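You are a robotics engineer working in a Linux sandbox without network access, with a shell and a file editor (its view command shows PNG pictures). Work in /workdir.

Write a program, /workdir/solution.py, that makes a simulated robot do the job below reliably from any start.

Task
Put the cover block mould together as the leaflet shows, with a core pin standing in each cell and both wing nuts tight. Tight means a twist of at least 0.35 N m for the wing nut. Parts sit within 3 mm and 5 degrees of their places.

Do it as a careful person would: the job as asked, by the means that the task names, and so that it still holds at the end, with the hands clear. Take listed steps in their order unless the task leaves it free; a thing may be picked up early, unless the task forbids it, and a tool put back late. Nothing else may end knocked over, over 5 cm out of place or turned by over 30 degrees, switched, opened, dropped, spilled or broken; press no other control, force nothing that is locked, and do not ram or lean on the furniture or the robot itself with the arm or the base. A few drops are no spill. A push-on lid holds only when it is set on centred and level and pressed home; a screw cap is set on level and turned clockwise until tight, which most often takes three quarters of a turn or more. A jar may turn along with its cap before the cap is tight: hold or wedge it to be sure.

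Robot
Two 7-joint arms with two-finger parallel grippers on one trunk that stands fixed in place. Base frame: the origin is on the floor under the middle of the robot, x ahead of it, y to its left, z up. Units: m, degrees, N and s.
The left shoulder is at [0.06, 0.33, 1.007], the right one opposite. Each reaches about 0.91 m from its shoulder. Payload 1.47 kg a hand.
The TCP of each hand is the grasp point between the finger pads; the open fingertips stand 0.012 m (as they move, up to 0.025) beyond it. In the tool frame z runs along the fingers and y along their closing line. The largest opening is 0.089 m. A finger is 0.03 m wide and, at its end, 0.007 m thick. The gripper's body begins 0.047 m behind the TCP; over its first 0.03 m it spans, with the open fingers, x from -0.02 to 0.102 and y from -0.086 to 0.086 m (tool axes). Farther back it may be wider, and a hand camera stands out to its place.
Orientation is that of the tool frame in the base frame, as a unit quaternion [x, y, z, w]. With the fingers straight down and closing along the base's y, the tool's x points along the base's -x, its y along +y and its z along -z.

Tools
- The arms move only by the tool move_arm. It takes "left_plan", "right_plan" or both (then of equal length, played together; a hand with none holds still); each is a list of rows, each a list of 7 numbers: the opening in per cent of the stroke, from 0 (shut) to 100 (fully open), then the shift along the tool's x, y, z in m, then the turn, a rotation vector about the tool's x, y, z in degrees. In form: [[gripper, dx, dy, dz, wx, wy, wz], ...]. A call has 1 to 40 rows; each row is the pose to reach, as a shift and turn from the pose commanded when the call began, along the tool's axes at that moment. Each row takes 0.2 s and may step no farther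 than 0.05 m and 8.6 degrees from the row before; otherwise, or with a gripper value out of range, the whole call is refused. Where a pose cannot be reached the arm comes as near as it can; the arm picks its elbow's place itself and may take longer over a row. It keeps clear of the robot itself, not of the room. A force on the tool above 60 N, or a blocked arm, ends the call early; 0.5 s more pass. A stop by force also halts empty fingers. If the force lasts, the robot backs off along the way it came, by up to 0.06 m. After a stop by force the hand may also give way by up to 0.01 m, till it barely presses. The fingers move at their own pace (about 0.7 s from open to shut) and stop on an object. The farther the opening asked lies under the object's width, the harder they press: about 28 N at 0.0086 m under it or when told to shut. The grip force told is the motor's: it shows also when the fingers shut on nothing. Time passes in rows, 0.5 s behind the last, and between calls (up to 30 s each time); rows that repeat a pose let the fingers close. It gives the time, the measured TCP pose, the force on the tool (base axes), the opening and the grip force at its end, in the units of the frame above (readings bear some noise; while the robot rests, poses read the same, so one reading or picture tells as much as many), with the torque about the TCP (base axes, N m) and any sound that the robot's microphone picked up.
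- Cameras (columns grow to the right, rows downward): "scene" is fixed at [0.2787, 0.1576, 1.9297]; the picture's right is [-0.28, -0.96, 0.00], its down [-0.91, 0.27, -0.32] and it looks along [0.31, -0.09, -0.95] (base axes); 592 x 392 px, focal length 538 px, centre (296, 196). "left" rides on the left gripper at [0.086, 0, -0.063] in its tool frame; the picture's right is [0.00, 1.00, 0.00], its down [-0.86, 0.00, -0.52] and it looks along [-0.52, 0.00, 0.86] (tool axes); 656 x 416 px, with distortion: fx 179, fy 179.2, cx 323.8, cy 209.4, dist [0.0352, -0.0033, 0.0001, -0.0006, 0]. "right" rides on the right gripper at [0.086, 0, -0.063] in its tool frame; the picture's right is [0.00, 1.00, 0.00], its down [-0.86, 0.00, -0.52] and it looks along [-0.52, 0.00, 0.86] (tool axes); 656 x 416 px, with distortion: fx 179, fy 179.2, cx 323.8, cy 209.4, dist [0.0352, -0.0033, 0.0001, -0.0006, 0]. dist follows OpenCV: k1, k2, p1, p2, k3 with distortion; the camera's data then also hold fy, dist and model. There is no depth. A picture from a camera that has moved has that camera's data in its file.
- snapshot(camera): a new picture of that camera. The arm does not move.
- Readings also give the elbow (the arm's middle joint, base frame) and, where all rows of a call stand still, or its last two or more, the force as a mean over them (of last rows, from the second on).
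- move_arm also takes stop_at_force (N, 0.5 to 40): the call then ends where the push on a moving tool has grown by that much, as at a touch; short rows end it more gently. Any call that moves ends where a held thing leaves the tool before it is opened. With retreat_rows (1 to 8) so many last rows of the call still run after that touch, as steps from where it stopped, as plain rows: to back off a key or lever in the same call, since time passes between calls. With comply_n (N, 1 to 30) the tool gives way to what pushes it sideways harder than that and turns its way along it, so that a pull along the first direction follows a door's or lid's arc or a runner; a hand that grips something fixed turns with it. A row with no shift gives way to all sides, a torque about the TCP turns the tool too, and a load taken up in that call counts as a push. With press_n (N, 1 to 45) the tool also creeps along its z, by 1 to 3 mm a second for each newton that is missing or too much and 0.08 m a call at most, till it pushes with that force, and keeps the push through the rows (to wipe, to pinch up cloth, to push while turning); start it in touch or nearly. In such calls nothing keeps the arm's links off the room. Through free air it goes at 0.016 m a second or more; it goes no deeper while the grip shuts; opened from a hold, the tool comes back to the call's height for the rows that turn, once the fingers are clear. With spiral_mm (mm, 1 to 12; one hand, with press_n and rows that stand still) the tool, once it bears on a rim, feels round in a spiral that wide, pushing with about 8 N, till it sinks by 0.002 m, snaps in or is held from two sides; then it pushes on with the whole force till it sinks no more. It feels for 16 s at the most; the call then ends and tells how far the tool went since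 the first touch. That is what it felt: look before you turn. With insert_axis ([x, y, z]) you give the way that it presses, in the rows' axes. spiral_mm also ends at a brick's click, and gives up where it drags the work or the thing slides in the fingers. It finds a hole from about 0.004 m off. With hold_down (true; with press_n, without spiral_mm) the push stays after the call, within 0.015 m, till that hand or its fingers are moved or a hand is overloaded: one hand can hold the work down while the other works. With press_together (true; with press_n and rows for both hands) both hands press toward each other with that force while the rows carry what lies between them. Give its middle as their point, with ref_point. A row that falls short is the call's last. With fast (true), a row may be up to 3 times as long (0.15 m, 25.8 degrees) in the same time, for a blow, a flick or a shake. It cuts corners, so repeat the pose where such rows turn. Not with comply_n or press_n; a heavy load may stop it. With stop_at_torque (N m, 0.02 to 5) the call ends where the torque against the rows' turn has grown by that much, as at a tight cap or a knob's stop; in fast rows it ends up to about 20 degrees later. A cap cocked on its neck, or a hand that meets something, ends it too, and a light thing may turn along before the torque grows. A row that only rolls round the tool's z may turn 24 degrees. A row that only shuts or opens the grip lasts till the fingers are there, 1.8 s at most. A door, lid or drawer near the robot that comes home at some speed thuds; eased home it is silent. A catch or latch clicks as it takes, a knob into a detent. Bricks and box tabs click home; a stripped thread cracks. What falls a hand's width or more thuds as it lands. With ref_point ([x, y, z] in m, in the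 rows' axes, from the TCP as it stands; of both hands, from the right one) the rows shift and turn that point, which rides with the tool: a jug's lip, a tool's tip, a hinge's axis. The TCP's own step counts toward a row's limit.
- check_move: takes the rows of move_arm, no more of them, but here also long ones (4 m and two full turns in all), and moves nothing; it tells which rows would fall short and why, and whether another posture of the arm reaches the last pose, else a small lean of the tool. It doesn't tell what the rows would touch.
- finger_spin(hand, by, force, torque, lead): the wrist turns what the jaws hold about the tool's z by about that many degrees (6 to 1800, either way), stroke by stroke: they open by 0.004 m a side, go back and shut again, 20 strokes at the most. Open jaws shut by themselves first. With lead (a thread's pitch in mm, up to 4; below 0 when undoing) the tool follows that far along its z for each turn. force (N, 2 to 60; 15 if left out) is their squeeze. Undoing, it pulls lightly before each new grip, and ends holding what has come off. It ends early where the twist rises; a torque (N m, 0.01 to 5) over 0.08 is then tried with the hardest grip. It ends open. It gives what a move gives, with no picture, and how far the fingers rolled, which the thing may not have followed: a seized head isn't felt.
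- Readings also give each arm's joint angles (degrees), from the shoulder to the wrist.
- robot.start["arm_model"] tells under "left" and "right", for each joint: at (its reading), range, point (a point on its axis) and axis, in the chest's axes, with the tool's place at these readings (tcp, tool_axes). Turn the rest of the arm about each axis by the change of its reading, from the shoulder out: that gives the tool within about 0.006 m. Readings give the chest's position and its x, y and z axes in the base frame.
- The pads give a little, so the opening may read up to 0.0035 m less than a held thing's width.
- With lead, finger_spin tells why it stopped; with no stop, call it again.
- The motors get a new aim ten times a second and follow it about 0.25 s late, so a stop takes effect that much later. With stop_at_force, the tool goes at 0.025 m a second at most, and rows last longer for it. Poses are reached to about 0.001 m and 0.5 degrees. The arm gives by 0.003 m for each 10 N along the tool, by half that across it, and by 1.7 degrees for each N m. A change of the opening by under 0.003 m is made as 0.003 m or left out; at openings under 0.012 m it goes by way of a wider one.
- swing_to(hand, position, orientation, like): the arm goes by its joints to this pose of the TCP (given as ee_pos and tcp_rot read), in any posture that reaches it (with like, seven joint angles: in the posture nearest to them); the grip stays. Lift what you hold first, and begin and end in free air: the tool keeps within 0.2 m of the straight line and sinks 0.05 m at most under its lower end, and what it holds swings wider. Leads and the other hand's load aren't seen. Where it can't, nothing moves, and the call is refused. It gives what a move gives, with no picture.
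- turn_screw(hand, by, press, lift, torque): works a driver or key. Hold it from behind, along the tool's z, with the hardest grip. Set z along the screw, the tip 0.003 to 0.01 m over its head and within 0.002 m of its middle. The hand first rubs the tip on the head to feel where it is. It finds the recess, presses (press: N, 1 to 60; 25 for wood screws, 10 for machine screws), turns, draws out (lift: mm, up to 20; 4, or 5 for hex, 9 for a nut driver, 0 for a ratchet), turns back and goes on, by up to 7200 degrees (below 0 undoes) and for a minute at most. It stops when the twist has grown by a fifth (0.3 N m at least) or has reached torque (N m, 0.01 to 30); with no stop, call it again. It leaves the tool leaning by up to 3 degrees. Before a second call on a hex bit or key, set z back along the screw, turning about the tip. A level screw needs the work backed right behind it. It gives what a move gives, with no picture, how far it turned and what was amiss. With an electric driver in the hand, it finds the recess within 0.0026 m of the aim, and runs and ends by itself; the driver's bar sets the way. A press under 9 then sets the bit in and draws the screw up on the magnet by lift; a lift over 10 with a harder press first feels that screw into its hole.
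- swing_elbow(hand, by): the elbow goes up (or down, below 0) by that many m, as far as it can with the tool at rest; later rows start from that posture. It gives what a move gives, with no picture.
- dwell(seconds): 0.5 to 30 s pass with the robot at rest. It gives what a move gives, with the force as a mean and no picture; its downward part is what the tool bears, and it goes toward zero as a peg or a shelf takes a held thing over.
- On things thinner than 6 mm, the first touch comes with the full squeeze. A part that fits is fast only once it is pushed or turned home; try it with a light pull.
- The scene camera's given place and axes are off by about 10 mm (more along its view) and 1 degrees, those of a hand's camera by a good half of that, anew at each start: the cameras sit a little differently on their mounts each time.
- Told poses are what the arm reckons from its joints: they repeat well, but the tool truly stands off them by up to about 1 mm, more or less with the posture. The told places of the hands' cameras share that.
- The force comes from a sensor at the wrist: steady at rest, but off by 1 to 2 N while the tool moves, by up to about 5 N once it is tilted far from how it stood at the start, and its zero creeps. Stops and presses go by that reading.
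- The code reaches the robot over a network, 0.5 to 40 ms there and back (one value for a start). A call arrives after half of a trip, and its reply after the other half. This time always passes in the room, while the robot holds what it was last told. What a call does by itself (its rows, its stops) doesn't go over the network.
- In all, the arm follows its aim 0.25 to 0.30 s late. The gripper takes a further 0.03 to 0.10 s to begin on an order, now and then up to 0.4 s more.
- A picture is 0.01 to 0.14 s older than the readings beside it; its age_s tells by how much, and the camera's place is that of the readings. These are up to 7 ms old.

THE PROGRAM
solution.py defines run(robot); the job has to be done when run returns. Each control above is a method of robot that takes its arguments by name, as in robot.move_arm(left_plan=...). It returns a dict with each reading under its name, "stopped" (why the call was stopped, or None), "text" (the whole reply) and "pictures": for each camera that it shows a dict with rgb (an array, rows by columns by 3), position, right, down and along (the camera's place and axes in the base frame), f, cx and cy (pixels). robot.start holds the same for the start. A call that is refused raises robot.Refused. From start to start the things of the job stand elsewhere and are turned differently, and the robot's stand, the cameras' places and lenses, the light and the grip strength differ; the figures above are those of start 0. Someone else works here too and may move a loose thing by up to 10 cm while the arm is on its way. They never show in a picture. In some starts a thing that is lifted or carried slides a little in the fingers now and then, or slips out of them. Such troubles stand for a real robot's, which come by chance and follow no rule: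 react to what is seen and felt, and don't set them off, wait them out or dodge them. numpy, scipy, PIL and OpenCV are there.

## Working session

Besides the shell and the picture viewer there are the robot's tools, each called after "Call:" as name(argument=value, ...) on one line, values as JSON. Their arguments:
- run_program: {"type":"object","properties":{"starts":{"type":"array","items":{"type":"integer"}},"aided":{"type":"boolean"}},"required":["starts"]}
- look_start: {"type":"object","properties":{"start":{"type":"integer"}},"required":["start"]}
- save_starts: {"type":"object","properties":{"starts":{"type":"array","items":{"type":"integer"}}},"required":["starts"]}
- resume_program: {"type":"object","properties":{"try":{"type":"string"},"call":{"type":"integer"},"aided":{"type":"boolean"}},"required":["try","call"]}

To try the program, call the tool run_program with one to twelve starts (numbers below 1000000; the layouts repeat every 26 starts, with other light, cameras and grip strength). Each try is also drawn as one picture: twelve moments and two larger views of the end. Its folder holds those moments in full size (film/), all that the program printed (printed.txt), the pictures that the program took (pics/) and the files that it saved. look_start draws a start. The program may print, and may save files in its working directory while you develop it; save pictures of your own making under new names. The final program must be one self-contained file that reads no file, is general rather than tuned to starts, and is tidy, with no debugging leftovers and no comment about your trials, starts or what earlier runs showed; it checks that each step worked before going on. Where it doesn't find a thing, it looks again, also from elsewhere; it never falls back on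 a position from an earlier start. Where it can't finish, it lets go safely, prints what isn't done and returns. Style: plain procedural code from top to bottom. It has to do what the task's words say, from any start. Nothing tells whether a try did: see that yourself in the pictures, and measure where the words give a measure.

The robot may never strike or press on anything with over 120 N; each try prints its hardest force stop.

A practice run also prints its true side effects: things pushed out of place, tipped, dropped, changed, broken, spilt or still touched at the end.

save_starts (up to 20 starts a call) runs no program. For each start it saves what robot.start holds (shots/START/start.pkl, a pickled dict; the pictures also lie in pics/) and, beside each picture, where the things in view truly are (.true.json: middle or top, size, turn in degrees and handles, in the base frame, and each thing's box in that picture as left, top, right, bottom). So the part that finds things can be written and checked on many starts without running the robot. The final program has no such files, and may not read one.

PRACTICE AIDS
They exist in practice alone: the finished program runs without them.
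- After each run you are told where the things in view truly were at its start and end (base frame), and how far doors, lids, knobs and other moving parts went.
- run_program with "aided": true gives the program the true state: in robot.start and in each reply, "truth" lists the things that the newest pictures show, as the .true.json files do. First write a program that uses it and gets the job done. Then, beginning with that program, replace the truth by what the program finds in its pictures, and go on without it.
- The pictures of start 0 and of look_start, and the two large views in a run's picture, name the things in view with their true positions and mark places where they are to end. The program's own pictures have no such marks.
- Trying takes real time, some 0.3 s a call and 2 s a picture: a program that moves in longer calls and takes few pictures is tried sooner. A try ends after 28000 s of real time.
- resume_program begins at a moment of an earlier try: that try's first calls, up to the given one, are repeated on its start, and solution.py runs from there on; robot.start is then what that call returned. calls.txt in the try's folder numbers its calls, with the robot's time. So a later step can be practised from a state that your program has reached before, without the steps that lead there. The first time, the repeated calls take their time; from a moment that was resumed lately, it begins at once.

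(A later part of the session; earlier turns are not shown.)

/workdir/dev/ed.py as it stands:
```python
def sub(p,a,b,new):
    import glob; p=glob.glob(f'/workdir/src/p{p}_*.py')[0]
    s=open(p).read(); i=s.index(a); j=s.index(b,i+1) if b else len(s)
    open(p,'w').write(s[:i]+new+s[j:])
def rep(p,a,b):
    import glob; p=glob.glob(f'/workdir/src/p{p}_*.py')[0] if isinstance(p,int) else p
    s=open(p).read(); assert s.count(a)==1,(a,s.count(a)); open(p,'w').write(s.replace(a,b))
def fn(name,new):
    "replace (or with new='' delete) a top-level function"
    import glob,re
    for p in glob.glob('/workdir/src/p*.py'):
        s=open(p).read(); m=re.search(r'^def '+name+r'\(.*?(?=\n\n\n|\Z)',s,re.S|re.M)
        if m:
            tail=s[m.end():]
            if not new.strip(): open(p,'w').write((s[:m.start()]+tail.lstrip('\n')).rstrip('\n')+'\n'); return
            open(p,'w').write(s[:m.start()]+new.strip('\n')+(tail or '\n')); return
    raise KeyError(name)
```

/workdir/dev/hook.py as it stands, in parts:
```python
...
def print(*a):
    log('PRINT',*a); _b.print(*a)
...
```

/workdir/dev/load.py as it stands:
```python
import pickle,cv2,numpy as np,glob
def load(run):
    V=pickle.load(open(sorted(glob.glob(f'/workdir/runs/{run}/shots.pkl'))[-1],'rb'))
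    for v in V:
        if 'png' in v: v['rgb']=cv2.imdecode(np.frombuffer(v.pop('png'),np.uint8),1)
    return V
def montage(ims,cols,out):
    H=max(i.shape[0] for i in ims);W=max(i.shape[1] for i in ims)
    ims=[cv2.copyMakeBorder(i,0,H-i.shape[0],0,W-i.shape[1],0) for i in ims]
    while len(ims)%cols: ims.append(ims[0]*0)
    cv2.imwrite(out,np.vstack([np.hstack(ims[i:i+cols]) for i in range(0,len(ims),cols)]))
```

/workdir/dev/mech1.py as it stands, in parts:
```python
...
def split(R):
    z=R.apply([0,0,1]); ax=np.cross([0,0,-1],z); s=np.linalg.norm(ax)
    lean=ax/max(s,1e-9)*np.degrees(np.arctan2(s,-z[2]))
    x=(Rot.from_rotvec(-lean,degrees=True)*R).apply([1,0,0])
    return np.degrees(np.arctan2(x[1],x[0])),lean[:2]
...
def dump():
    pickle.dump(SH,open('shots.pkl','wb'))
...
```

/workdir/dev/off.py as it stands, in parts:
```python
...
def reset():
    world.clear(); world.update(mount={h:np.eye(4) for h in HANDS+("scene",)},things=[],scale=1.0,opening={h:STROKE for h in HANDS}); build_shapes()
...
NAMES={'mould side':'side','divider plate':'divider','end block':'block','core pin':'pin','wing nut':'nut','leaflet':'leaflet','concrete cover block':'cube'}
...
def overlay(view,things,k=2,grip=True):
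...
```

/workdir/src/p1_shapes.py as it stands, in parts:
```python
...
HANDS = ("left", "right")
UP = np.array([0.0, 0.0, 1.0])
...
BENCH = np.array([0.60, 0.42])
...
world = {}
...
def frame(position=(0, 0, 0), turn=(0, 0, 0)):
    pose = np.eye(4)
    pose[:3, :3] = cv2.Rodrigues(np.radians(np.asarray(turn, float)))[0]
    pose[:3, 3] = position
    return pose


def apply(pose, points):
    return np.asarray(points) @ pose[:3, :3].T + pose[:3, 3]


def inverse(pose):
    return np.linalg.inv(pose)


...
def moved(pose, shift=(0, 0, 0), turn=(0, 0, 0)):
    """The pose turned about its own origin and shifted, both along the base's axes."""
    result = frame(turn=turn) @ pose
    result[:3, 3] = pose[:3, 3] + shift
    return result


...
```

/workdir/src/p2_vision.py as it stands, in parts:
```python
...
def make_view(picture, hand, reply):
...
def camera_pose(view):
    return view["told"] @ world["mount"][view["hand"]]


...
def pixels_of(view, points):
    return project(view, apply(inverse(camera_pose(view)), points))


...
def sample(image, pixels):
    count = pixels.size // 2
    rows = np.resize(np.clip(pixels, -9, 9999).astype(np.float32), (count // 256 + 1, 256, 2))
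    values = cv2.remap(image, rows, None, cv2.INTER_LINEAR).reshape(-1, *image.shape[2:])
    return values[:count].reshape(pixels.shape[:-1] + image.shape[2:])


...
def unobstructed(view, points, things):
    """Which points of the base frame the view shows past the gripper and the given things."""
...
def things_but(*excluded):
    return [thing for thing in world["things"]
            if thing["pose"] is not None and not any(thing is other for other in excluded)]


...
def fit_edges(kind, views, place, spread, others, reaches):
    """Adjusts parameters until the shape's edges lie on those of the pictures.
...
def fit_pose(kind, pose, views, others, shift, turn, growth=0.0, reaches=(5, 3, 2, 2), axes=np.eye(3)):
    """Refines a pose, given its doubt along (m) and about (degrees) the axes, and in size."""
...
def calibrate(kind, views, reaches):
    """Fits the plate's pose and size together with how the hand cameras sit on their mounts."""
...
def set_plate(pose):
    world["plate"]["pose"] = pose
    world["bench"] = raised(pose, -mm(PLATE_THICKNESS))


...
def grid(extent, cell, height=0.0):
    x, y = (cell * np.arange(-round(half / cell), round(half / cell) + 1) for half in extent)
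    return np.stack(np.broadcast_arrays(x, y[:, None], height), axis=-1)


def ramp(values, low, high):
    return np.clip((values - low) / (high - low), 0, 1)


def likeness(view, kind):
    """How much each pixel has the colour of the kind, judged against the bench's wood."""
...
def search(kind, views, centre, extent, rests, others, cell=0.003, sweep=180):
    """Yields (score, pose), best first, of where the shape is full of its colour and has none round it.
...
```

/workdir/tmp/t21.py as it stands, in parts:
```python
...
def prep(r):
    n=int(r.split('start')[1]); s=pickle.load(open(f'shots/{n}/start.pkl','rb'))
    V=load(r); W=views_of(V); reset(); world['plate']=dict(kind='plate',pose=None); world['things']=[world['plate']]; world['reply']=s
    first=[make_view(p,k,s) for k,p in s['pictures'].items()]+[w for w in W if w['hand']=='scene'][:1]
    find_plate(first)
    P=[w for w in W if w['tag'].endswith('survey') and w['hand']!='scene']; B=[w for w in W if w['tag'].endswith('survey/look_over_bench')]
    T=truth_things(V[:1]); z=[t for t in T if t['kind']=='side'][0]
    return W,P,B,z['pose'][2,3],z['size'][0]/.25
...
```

View /workdir/tmp/a.png

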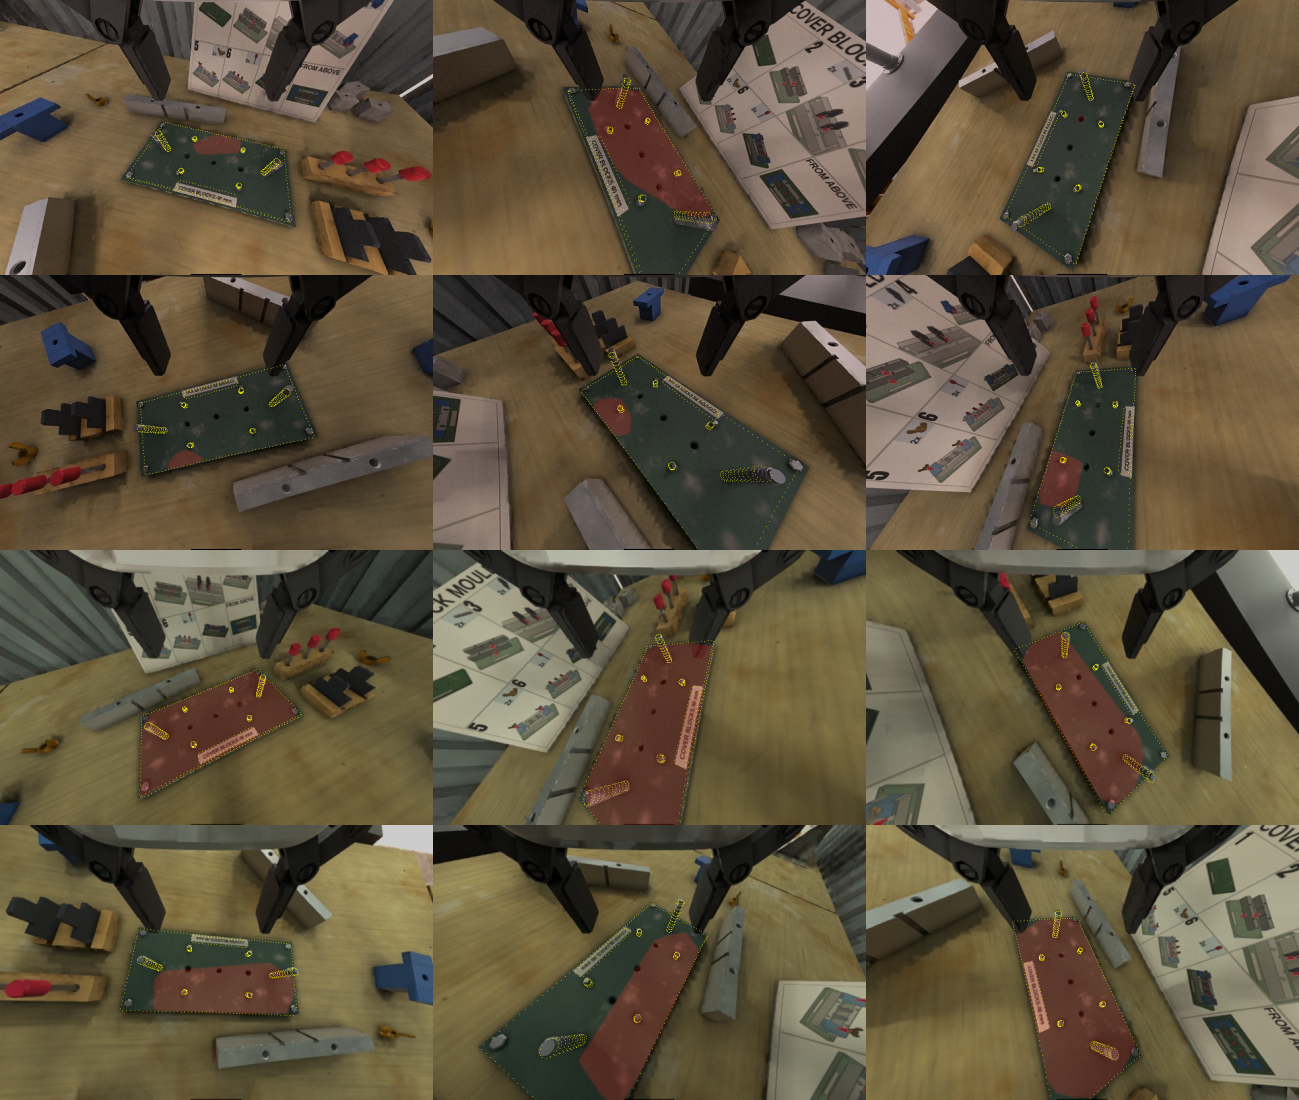

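Call:
save_starts(starts=[104,105,106,107,108,109,110,111,112,113,114,115,116,117,118,119,120,121,122,123])

```text
shots/104: start.pkl, pics/000_scene.true.json, pics/000_right.true.json, pics/000_left.true.json
shots/105: start.pkl, pics/000_scene.true.json, pics/000_right.true.json, pics/000_left.true.json
shots/106: start.pkl, pics/000_scene.true.json, pics/000_right.true.json, pics/000_left.true.json
shots/107: start.pkl, pics/000_scene.true.json, pics/000_right.true.json, pics/000_left.true.json
shots/108: start.pkl, pics/000_scene.true.json, pics/000_right.true.json, pics/000_left.true.json
shots/109: start.pkl, pics/000_scene.true.json, pics/000_right.true.json, pics/000_left.true.json
shots/110: start.pkl, pics/000_scene.true.json, pics/000_right.true.json, pics/000_left.true.json
shots/111: start.pkl, pics/000_scene.true.json, pics/000_right.true.json, pics/000_left.true.json
shots/112: start.pkl, pics/000_scene.true.json, pics/000_right.true.json, pics/000_left.true.json
shots/113: start.pkl, pics/000_scene.true.json, pics/000_right.true.json, pics/000_left.true.json
shots/114: start.pkl, pics/000_scene.true.json, pics/000_right.true.json, pics/000_left.true.json
shots/115: start.pkl, pics/000_scene.true.json, pics/000_right.true.json, pics/000_left.true.json
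shots/116: start.pkl, pics/000_scene.true.json, pics/000_right.true.json, pics/000_left.true.json
shots/117: start.pkl, pics/000_scene.true.json, pics/000_right.true.json, pics/000_left.true.json
shots/118: start.pkl, pics/000_scene.true.json, pics/000_right.true.json, pics/000_left.true.json
shots/119: start.pkl, pics/000_scene.true.json, pics/000_right.true.json, pics/000_left.true.json
shots/120: start.pkl, pics/000_scene.true.json, pics/000_right.true.json, pics/000_left.true.json
shots/121: start.pkl, pics/000_scene.true.json, pics/000_right.true.json, pics/000_left.true.json
shots/122: start.pkl, pics/000_scene.true.json, pics/000_right.true.json, pics/000_left.true.json
shots/123: start.pkl, pics/000_scene.true.json, pics/000_right.true.json, pics/000_left.true.json
```

Call:
save_starts(starts=[124,125,126,127,128,129,130,131,132,133,134,135,136,137,138,139,140,141,142,143])

```text
shots/124: start.pkl, pics/000_scene.true.json, pics/000_right.true.json, pics/000_left.true.json
shots/125: start.pkl, pics/000_scene.true.json, pics/000_right.true.json, pics/000_left.true.json
shots/126: start.pkl, pics/000_scene.true.json, pics/000_right.true.json, pics/000_left.true.json
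shots/127: start.pkl, pics/000_scene.true.json, pics/000_right.true.json, pics/000_left.true.json
shots/128: start.pkl, pics/000_scene.true.json, pics/000_right.true.json, pics/000_left.true.json
shots/129: start.pkl, pics/000_scene.true.json, pics/000_right.true.json, pics/000_left.true.json
shots/130: start.pkl, pics/000_scene.true.json, pics/000_right.true.json, pics/000_left.true.json
shots/131: start.pkl, pics/000_scene.true.json, pics/000_right.true.json, pics/000_left.true.json
shots/132: start.pkl, pics/000_scene.true.json, pics/000_right.true.json, pics/000_left.true.json
shots/133: start.pkl, pics/000_scene.true.json, pics/000_right.true.json, pics/000_left.true.json
shots/134: start.pkl, pics/000_scene.true.json, pics/000_right.true.json, pics/000_left.true.json
shots/135: start.pkl, pics/000_scene.true.json, pics/000_right.true.json, pics/000_left.true.json
shots/136: start.pkl, pics/000_scene.true.json, pics/000_right.true.json, pics/000_left.true.json
shots/137: start.pkl, pics/000_scene.true.json, pics/000_right.true.json, pics/000_left.true.json
shots/138: start.pkl, pics/000_scene.true.json, pics/000_right.true.json, pics/000_left.true.json
shots/139: start.pkl, pics/000_scene.true.json, pics/000_right.true.json, pics/000_left.true.json
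shots/140: start.pkl, pics/000_scene.true.json, pics/000_right.true.json, pics/000_left.true.json
shots/141: start.pkl, pics/000_scene.true.json, pics/000_right.true.json, pics/000_left.true.json
shots/142: start.pkl, pics/000_scene.true.json, pics/000_right.true.json, pics/000_left.true.json
shots/143: start.pkl, pics/000_scene.true.json, pics/000_right.true.json, pics/000_left.true.json
```

Call:
save_starts(starts=[144,145,146,147,148,149,150,151,152,153,154,155,169,173,165,195,199,191,221,225])

```text
shots/144: start.pkl, pics/000_scene.true.json, pics/000_right.true.json, pics/000_left.true.json
shots/145: start.pkl, pics/000_scene.true.json, pics/000_right.true.json, pics/000_left.true.json
shots/146: start.pkl, pics/000_scene.true.json, pics/000_right.true.json, pics/000_left.true.json
shots/147: start.pkl, pics/000_scene.true.json, pics/000_right.true.json, pics/000_left.true.json
shots/148: start.pkl, pics/000_scene.true.json, pics/000_right.true.json, pics/000_left.true.json
shots/149: start.pkl, pics/000_scene.true.json, pics/000_right.true.json, pics/000_left.true.json
shots/150: start.pkl, pics/000_scene.true.json, pics/000_right.true.json, pics/000_left.true.json
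shots/151: start.pkl, pics/000_scene.true.json, pics/000_right.true.json, pics/000_left.true.json
shots/152: start.pkl, pics/000_scene.true.json, pics/000_right.true.json, pics/000_left.true.json
shots/153: start.pkl, pics/000_scene.true.json, pics/000_right.true.json, pics/000_left.true.json
shots/154: start.pkl, pics/000_scene.true.json, pics/000_right.true.json, pics/000_left.true.json
shots/155: start.pkl, pics/000_scene.true.json, pics/000_right.true.json, pics/000_left.true.json
shots/169: start.pkl, pics/000_scene.true.json, pics/000_right.true.json, pics/000_left.true.json
shots/173: start.pkl, pics/000_scene.true.json, pics/000_right.true.json, pics/000_left.true.json
shots/165: start.pkl, pics/000_scene.true.json, pics/000_right.true.json, pics/000_left.true.json
shots/195: start.pkl, pics/000_scene.true.json, pics/000_right.true.json, pics/000_left.true.json
shots/199: start.pkl, pics/000_scene.true.json, pics/000_right.true.json, pics/000_left.true.json
shots/191: start.pkl, pics/000_scene.true.json, pics/000_right.true.json, pics/000_left.true.json
shots/221: start.pkl, pics/000_scene.true.json, pics/000_right.true.json, pics/000_left.true.json
shots/225: start.pkl, pics/000_scene.true.json, pics/000_right.true.json, pics/000_left.true.json
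```

```bash
cd /workdir && cat > tmp/t22.py <<'E'
exec(open('/workdir/dev/off.py').read())
import json,os
N=sorted(int(n) for n in os.listdir('shots')); PL={}; S=[]; ims=[]; sc=[]
for n in N:
    s=pickle.load(open(f'shots/{n}/start.pkl','rb'))
    reset(); world['plate']=dict(kind='plate',pose=None); world['things']=[world['plate']]; world['bench']=frame((0.65, 0.2, 0.74), (0, 0, -90)); world['reply']=s
    views=[make_view(p,k,s) for k,p in s['pictures'].items()]
    score,pose=next(search("slab", views, world["bench"], BENCH + 0.15, [frame((0, 0, z)) for z in (-0.005, 0.015, 0.035)], [], cell=0.008),(0,np.eye(4)))
    if n<26: PL[n]=pose
    sc.append((round(float(score),2),n,round(np.linalg.norm((pose-PL[n%26])[:2,3]),2)))
    p=PL[n%26]; set_plate(p if p[1,0]<0 else moved(p,turn=180*UP))
    for v,(k,pic) in zip(views,s['pictures'].items()):
        v.pop('wood'); likeness(v,'slab')
        rec=dict(n=n,cam=k,wood=v['wood'])
        P=apply(p,grid((.1,.03),.005)).reshape(-1,3); P=P[unobstructed(v,P,[])]
        if len(P)>200: rec['plate']=np.median(sample(v['log'],pixels_of(v,P)),axis=0)
        if k=='scene':
            T=json.load(open(f'shots/{n}/pics/000_scene.true.json'))['things']
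            for t in T:
                l,u,r,b=t['box']; rec.setdefault(NAMES[t['name']],[]).append(v['log'][(u+b)//2,(l+r)//2])
            if n in(13,117,143,169,195,221,17,121,147,173,199,225): ims.append(cv2.resize(pic['rgb'][:,:,::-1],None,fx=.55,fy=.55,interpolation=cv2.INTER_AREA))
        S.append(rec)
print(sorted(sc)[:14]); pickle.dump(S,open('tmp/colours.pkl','wb')); pickle.dump(PL,open('tmp/PL.pkl','wb')); montage(ims,4,'tmp/a.png')
E
python3 tmp/t22.py; cat > tmp/t23.py <<'E'
import pickle,numpy as np,cv2
S=pickle.load(open('tmp/colours.pkl','rb'))
im=np.full((600,1300,3),255,np.uint8)
C=dict(plate=(0,160,0),side=(128,128,128),block=(255,0,0),divider=(0,0,0),pin=(0,0,255),nut=(0,200,220),wood=(40,90,160))
for j,rel in enumerate((1,0)):
    o=np.array([300+650*j,250+50*j]); k=220
    for g in np.arange(-1.4,1.5,.2):
        c=(150,)*3 if abs(g)<.01 else (230,)*3
        cv2.line(im,(int(o[0]+g*k),0),(int(o[0]+g*k),600),c); cv2.line(im,(o[0]-300,int(o[1]-g*k)),(o[0]+320,int(o[1]-g*k)),c)
    for s in S:
        for name,c in C.items():
            for v in np.reshape(s.get(name,[]),(-1,3)):
                r,g,b=v-rel*s['wood']; cv2.circle(im,(int(o[0]+(g-r)*k),int(o[1]-(g-b)*k)),2,c,-1 if s['cam']=='scene' else 1)
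a=cv2.imread('tmp/a.png'); cv2.imwrite('tmp/a.png',np.vstack([a[:,:1300],im]))
E
python3 tmp/t23.py
```

```text
Traceback (most recent call last):
  File "/workdir/tmp/t22.py", line 20, in <module>
    l,u,r,b=t['box']; rec.setdefault(NAMES[t['name']],[]).append(v['log'][(u+b)//2,(l+r)//2])
            ~^^^^^^^
KeyError: 'box'
Traceback (most recent call last):
  File "/workdir/tmp/t23.py", line 2, in <module>
    S=pickle.load(open('tmp/colours.pkl','rb'))
                  ~~~~^^^^^^^^^^^^^^^^^^^^^^^^
FileNotFoundError: [Errno 2] No such file or directory: 'tmp/colours.pkl'
```

View /workdir/tmp/a.png

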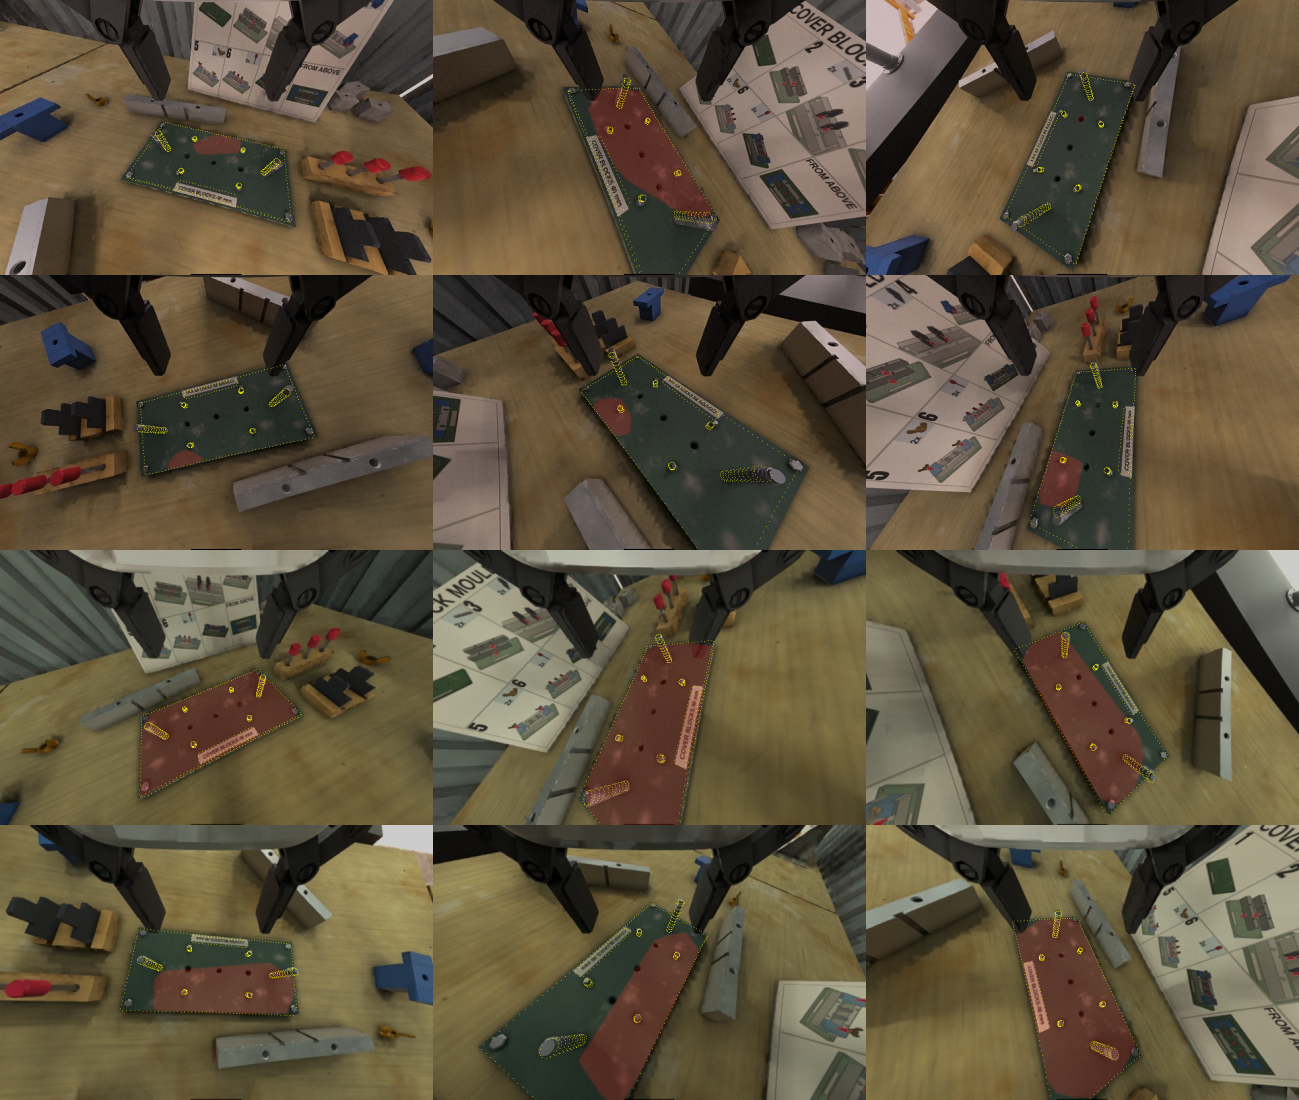

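```bash
cd /workdir && sed -i "s/for t in T:/for t in [t for t in T if 'box' in t and t['name'] in NAMES]:/" tmp/t22.py && python3 tmp/t22.py && python3 tmp/t23.py && cp tmp/a.png tmp/b.png
```

```text
[(0.37, 13, np.float64(0.0)), (0.4, 149, np.float64(0.02)), (0.49, 155, np.float64(0.02)), (0.5, 17, np.float64(0.0)), (0.5, 106, np.float64(0.01)), (0.55, 150, np.float64(0.0)), (0.6, 9, np.float64(0.0)), (0.62, 146, np.float64(0.02)), (0.62, 173, np.float64(0.05)), (0.63, 129, np.float64(0.02)), (0.63, 143, np.float64(0.01)), (0.64, 114, np.float64(0.02)), (0.64, 141, np.float64(0.03)), (0.65, 118, np.float64(0.02))]
```

View /workdir/tmp/b.png

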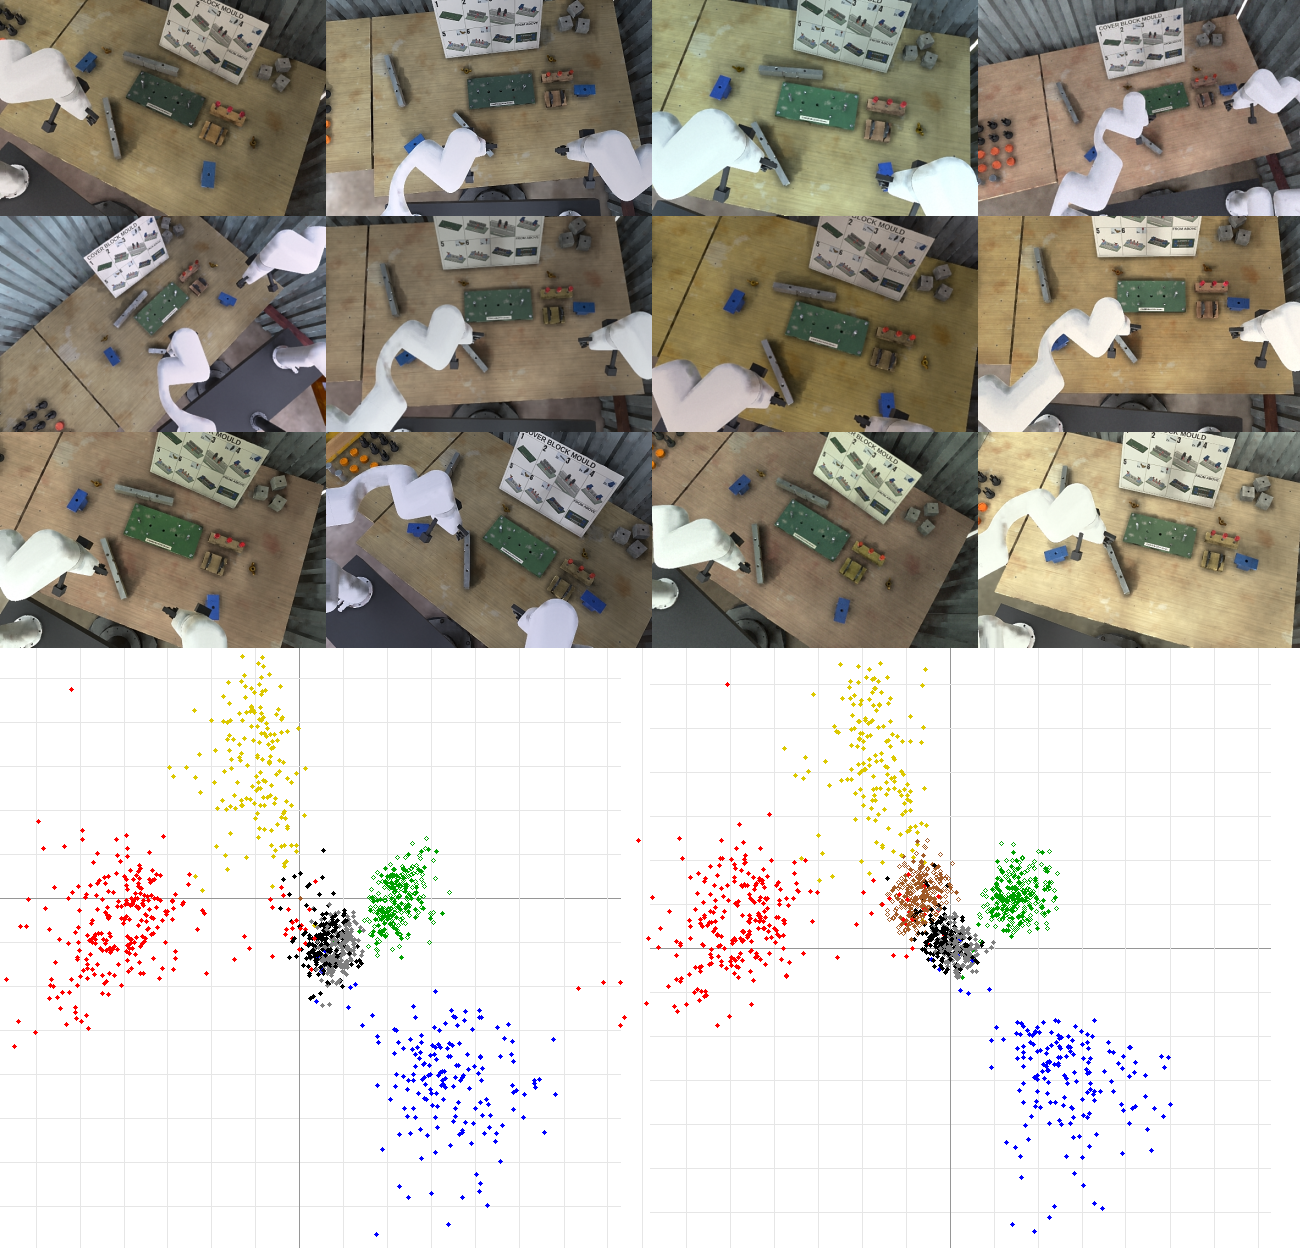

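```bash
cd /workdir && cat > tmp/e2.py <<'E'
exec(open('dev/ed.py').read())
fn('likeness','''
def against_wood(view):
    """The logarithms of red, green and blue, each relative to the bench's wood."""
    if "wood" not in view:
        points = apply(world["bench"], grid(0.9 * BENCH, 0.015, 0.001)).reshape(-1, 3)
        points = points[unobstructed(view, points, things_but())]
        points = points[np.argsort(np.linalg.norm(points - view["told"][:3, 3], axis=1))[:1200]]
        colours = sample(view["log"], pixels_of(view, points)) if len(points) > 30 else view["log"][100]
        warm = np.argsort(colours[:, 0] - colours[:, 2])[len(colours) // 3:]
        view["wood"] = np.median(colours[warm], axis=0)
    return (view["log"] - view["wood"]).transpose(2, 0, 1)


def greenness(view):
    r, g, b = against_wood(view)
    return (g - r + 0.3 * (g - b)) * ramp(g - b, -0.44, -0.32)


def likeness(view, kind):
    """How much each pixel has the colour of the kind."""
    r, g, b = against_wood(view)
    light = (r + g + b) / 3
    green = ramp(greenness(view), 0.18, 0.28)
    blue = ramp(b - r, 0.6, 0.9) * ramp(b - g, 0.25, 0.4)
    red = ramp(r - g, 0.38, 0.58)
    brass = ramp(g - b + 0.5 * (r - g), 0.2, 0.45) * ramp(r - g, -0.1, 0.0) * (1 - red)
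    plain = (1 - green) * (1 - blue)
    grey = plain * ramp(b - r, 0.08, 0.26) * ramp(light, -1.1, -0.6)
    dark = plain * ramp(b - r, -0.15, 0.1) * ramp(-light, 0.4, 0.8)
    return {"slab": green, "block": blue, "pin": red, "nut": brass, "side": grey, "cube": grey,
            "divider": dark, "divider pair": dark, "leaflet": grey, "leaflet foot": grey * ramp(light, -0.6, 0.2)}[kind]
''')
fn('plate_outline','''
def plate_outline(view):
    """The view with nothing in it but the filled outline of the largest patch that is as green as the plate."""
    green = cv2.GaussianBlur(greenness(view), (0, 0), 1.0)
    on_plate = sample(green, pixels_of(view, apply(world["plate"]["pose"], grid((0.1, 0.04), 0.005))))
    mask = cv2.morphologyEx(np.uint8(green > 0.6 * np.percentile(on_plate, 60)), cv2.MORPH_OPEN, np.ones((3, 3)))
    patches = cv2.findContours(mask, cv2.RETR_EXTERNAL, cv2.CHAIN_APPROX_SIMPLE)[0]
    filled = np.zeros_like(view["contrast"])
    if patches:
        cv2.fillConvexPoly(filled, cv2.convexHull(max(patches, key=cv2.contourArea)), (100, 0, 0))
    return dict(view, contrast=cv2.GaussianBlur(filled, (0, 0), 1.0))
''')
E
python3 tmp/e2.py; cat > tmp/t24.py <<'E'
__name__='x'; exec(open('tmp/t21.py').read())
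R={int(r.split('start')[1]):r.split('/')[1] for r in sorted(glob.glob('runs/01[2-7]_*'))}
for n,r in sorted(R.items())[int(sys.argv[1])::2]:
    W,P,B,z,s=prep(r)
    if len(P)!=12: P=W[3:9]+W[14:20]; B=W[9:14]+W[20:25]
    o=[r,len(P)]
    def per(): return [round(float(fit_pose('plate',world['plate']['pose'],[v for v in P if v['hand']==h],[],(0,0,0),(0,0,0),reaches=(1.5,))[1]),2) for h in HANDS]
    def M(): return np.hstack([world['mount'][h][:3,3]*1000 for h in HANDS])
    o+=[round(calibrate("slab", [plate_outline(view) for view in P], (40, 30, 20, 12, 8, 5, 3)),2)]; a=M()
    calibrate("plate", P, (3, 3, 2, 1.5)); calibrate("plate", P+B, (2, 1.5)); o+=[per(),np.abs(M()-a).max().round(1)]; a=M()
    calibrate("plate", P+B, (6,5,4,3,3,2,2,1.5)); o+=[per(),np.abs(M()-a).max().round(1),M().round(),round((world['bench'][2,3]-z)*1000,1),round(world['scale']-s,3)]
    print(*o,flush=True)
E
(OMP_NUM_THREADS=1 python3 tmp/t24.py 0 > tmp/o0 2>&1 & OMP_NUM_THREADS=1 python3 tmp/t24.py 1 > tmp/o1 2>&1; wait); cat tmp/o0 tmp/o1
```

```text
016_start0 12 0.63 [0.63, 0.79] 3.2 [0.64, 0.78] 0.0 [  4.  -2. -13.   4.  -5.   4.] -0.6 0.001
016_start2 12 0.75 [0.82, 0.84] 2.6 [0.82, 0.84] 0.0 [ 4. -1.  2.  1. -7.  5.] 0.9 0.002
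016_start4 12 0.71 [0.81, 0.84] 2.5 [0.81, 0.85] 0.0 [-2. -2.  3.  1. -2.  2.] -0.3 0.002
017_start6 12 0.77 [0.74, 0.82] 2.9 [0.74, 0.82] 0.2 [  3.   1.   6.   6.  -1. -12.] -0.5 0.001
017_start8 12 0.67 [0.7, 0.75] 2.9 [0.7, 0.75] 0.3 [ 4.  5.  7. -4. -1.  2.] -1.1 0.001
017_start10 12 0.73 [0.76, 0.84] 5.3 [0.75, 0.84] 0.0 [ 1. -7. -4.  3. -4.  1.] 0.7 0.003
017_start12 12 0.69 [0.66, 0.78] 5.7 [0.65, 0.78] 0.2 [ 1.  2. -8. -3. -4.  2.] 0.5 0.002
012_start16 12 0.77 [0.86, 0.78] 1.7 [0.86, 0.79] 0.0 [-6. -0. -3.  4. -5.  5.] 0.2 -0.001
014_start25 12 0.68 [0.76, 0.82] 1.4 [0.76, 0.82] 0.0 [-4. -8. -6. -2. -1. 10.] -0.6 0.001
015_start1 12 0.7 [0.82, 0.8] 1.3 [0.82, 0.8] 0.0 [-7.  2.  2.  0.  2. -1.] 0.3 -0.0
016_start3 12 0.7 [0.6, 0.83] 4.2 [0.6, 0.82] 0.1 [ 1. -5. -2.  1.  5. -6.] -1.1 -0.001
016_start5 12 0.64 [0.51, 0.86] 5.0 [0.5, 0.82] 2.1 [-8. -3. -9.  2. -6. -3.] 1.2 0.002
017_start7 12 0.65 [0.67, 0.81] 3.1 [0.69, 0.79] 1.1 [-2. -2. -7. -7. -1. -4.] -0.4 0.001
017_start9 12 0.65 [0.82, 0.81] 1.5 [0.82, 0.81] 0.0 [-5. -3. -7.  3.  3.  8.] -0.2 0.002
017_start11 12 0.8 [0.83, 0.76] 4.5 [0.83, 0.75] 0.0 [ 1.  1.  1. -2. -0.  1.] 0.5 -0.0
017_start13 12 0.7 [0.84, 0.84] 1.6 [0.84, 0.84] 0.0 [-3. -8. -2. -7. -1. -4.] -0.8 0.002
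012_start20 12 0.6 [0.84, 0.83] 6.0 [0.84, 0.83] 0.0 [ 1. -0. -8. -5. -2. -1.] -0.0 0.001
```

```bash
cd /workdir && cat > tmp/t25.py <<'E'
__name__='x'; exec(open('tmp/t21.py').read())
W,P,B,z,s=prep(sys.argv[1])
calibrate("slab", [plate_outline(view) for view in P], (40, 30, 20, 12, 8, 5, 3))
calibrate("plate", P, (3, 3, 2, 1.5)); calibrate("plate", P+B, (2, 1.5))
montage([np.uint8(255*(overlay(w,things_but(),1,False)/255.)**.7) for w in P[:6]],2,'tmp/a.png')
print(P[0]['focal'],P[0]['centre'],P[0]['dist'],P[7]['focal'],P[7]['centre'],P[7]['dist'])
print([v.get('age_s') for v in load(sys.argv[1])[:12]])
E
python3 tmp/t25.py 016_start5
```

```text
[179.  179.2] [323.3 208.9] [ 0.0352 -0.0033  0.0001 -0.0006  0.    ] [179.  179.2] [323.3 208.9] [ 0.0352 -0.0033  0.0001 -0.0006  0.    ]
[0.034, 0.033, 0.034, 0.02, 0.02, 0.035, 0.022, 0.041, 0.026, 0.045, 0.047, 0.029]
```

View /workdir/tmp/a.png

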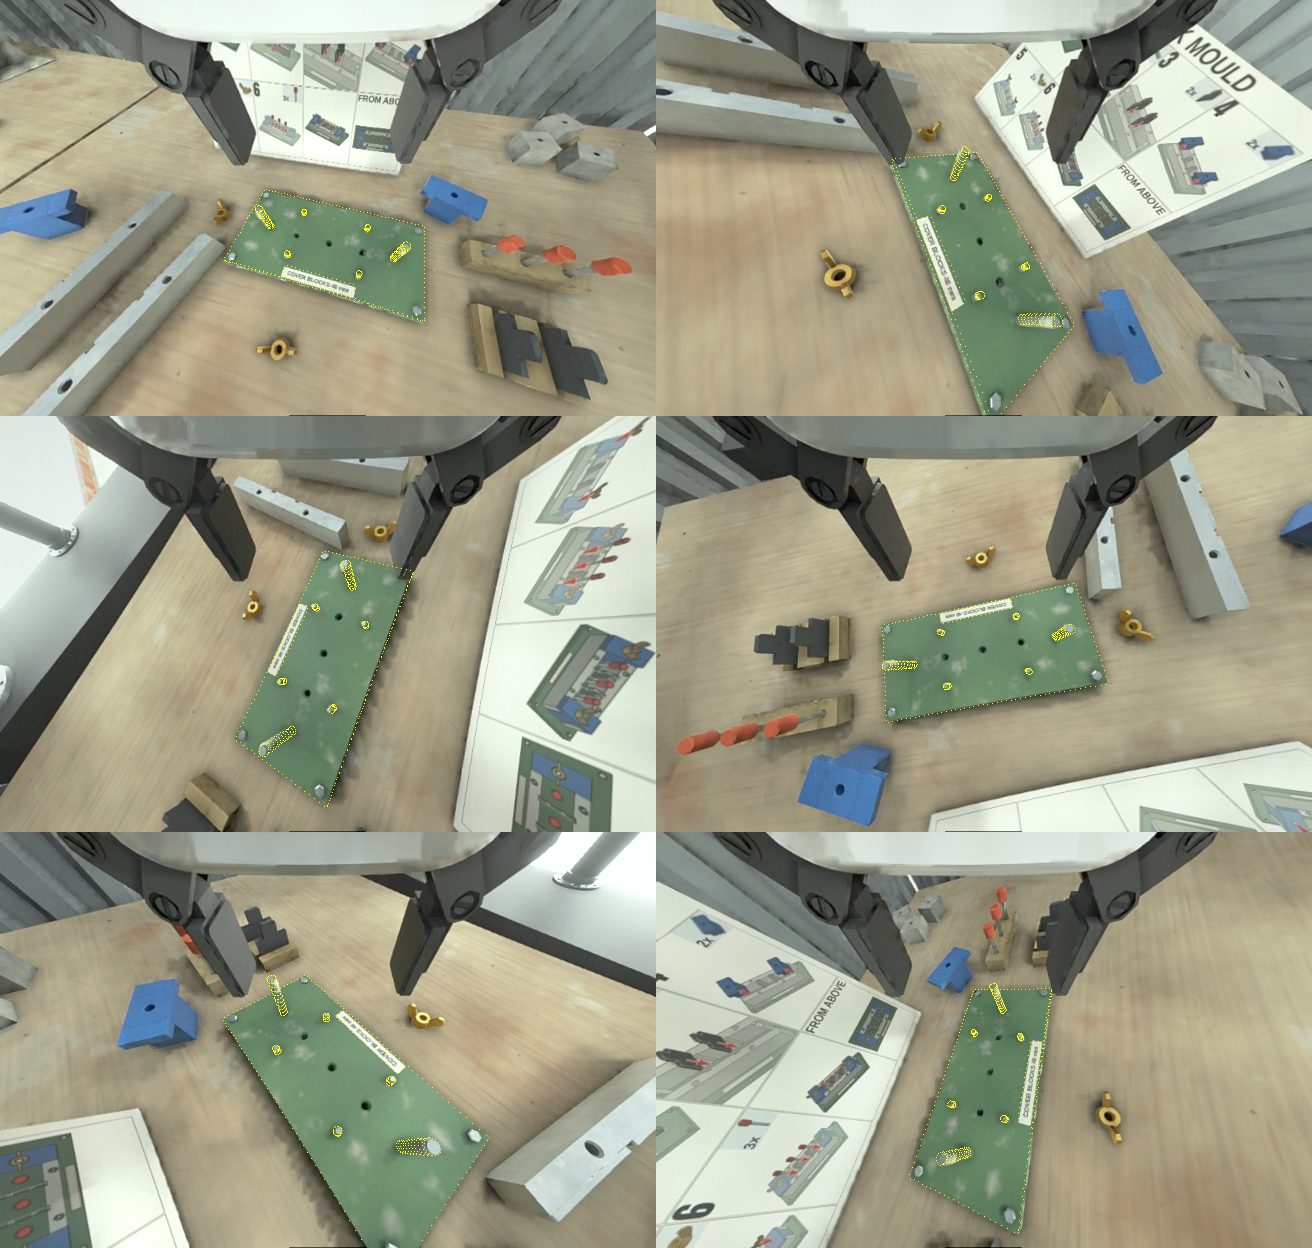

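```bash
cd /workdir && cat > tmp/t26.py <<'E'
__name__='x'; exec(open('tmp/t21.py').read())
for r in sys.argv[1:]:
  W,P,B,z,s=prep(r)
  calibrate("slab", [plate_outline(view) for view in P], (40, 30, 20, 12, 8, 5, 3))
  calibrate("plate", P, (3, 3, 2, 1.5)); calibrate("plate", P+B, (2, 1.5))
  for h in HANDS:
    Q=[v for v in P if v['hand']==h]; plate=world['plate']['pose']
    def place(x,view): return np.diag([1+x[6],1+x[6],1,1])@inverse(camera_pose(view)@frame(x[:3],x[3:6]))@moved(plate,x[7:10],x[10:13])
    for name,sp in (('lens',[.02,0,0,0,0,0,0]),('base',[0,.002,.002,.002,.3,.3,.3])):
        x,sup=fit_edges('plate',Q,place,[.005]*3+[.6]*3+sp,[],(4,3,3,2,2,1.5))
        print(r,h,name,round(sup,2),(x[:3]*1000).round(1),x[3:6].round(2),x[6].round(4),(x[7:10]*1000).round(1),x[10:].round(2))
E
python3 tmp/t26.py 016_start5 016_start3 016_start0 017_start12 017_start7 017_start9
```

```text
016_start5 left lens 0.55 [ 0.3 -2.7  2.1] [-0.43 -0.19  0.02] -0.0125 [0. 0. 0.] [0. 0. 0.]
016_start5 left base 0.82 [-1.   1.4  1.6] [0.28 0.01 0.26] 0.0 [-1.7 -0.2 -1.4] [ 0.    0.05 -0.14]
016_start5 right lens 0.86 [0.2 1.  0.7] [ 0.26 -0.05 -0.06] -0.0022 [0. 0. 0.] [0. 0. 0.]
016_start5 right base 0.85 [-0.  -0.3  0.9] [ 0.07  0.02 -0.13] 0.0 [ 0.4  0.1 -0.7] [ 0.05 -0.25  0.1 ]
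016_start3 left lens 0.62 [-1.   0.9 -3.6] [ 0.16  0.26 -0.15] 0.0194 [0. 0. 0.] [0. 0. 0.]
016_start3 left base 0.78 [ 0.1  0.4 -1.3] [0.09 0.07 0.05] 0.0 [ 1.1 -0.2  1.8] [-0.03 -0.28 -0.12]
016_start3 right lens 0.85 [-0.3 -0.6 -1.9] [-0.17  0.05  0.11] 0.0082 [0. 0. 0.] [0. 0. 0.]
016_start3 right base 0.87 [-0.8  0.4 -0.4] [-0.02  0.18 -0.06] 0.0 [-0.4  0.1  0.2] [-0.08 -0.03  0.17]
016_start0 left lens 0.63 [0.6 0.1 3.3] [ 0.05 -0.14 -0.03] -0.0151 [0. 0. 0.] [0. 0. 0.]
016_start0 left base 0.77 [-0.1 -0.4  0.4] [-0.02  0.04 -0.08] 0.0 [-0.1  1.1 -0.5] [-0.02 -0.07  0.1 ]
016_start0 right lens 0.79 [-0.6  0.1  1.3] [0.05 0.16 0.05] -0.0067 [0. 0. 0.] [0. 0. 0.]
016_start0 right base 0.85 [-0.2  0.9 -1.5] [0.03 0.01 0.13] 0.0 [-0.2 -0.7  1.6] [ 0.04  0.08 -0.15]
017_start12 left lens 0.7 [-1.3  0.5  2.2] [0.15 0.34 0.03] -0.0089 [0. 0. 0.] [0. 0. 0.]
017_start12 left base 0.79 [-0.9 -2.5  2.8] [-0.26  0.21  0.15] 0.0 [ 1.4 -0.1 -2.4] [ 0.05 -0.04 -0.05]
017_start12 right lens 0.79 [-0.5 -1.4 -0.8] [-0.35  0.13  0.14] 0.0048 [0. 0. 0.] [0. 0. 0.]
017_start12 right base 0.82 [ 0.1 -1.1 -0.1] [-0.26 -0.05  0.29] 0.0 [-0.2 -0.3 -0.1] [ 0.25  0.31 -0.27]
017_start7 left lens 0.69 [0.6 0.5 2.2] [ 0.15 -0.17  0.12] -0.0104 [0. 0. 0.] [0. 0. 0.]
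017_start7 left base 0.74 [-2.3  1.2 -2.1] [0.1  0.52 0.02] 0.0 [-0.8  1.3  1.8] [-0.21  0.02  0.26]
017_start7 right lens 0.81 [ 0.1 -0.2  0.2] [-0.04 -0.02 -0.02] -0.0008 [0. 0. 0.] [0. 0. 0.]
017_start7 right base 0.82 [ 0.2 -0.3 -0.3] [-0.11 -0.08  0.12] 0.0 [ 0.  -0.4  0.4] [ 0.02 -0.13 -0.19]
017_start9 left lens 0.82 [0.  0.2 0.3] [ 0.05 -0.   -0.03] -0.001 [0. 0. 0.] [0. 0. 0.]
017_start9 left base 0.83 [-0.   0.1 -0.5] [-0.   -0.01  0.05] 0.0 [0.2 0.2 0.6] [-0.01 -0.06 -0.08]
017_start9 right lens 0.81 [ 0.1 -0.1 -0.3] [-0.03 -0.04  0.03] 0.0015 [0. 0. 0.] [0. 0. 0.]
017_start9 right base 0.82 [-0.1 -0.1 -0. ] [-0.03  0.02 -0.02] 0.0 [-0.2 -0.2 -0.1] [-0.04 -0.04  0.04]
```

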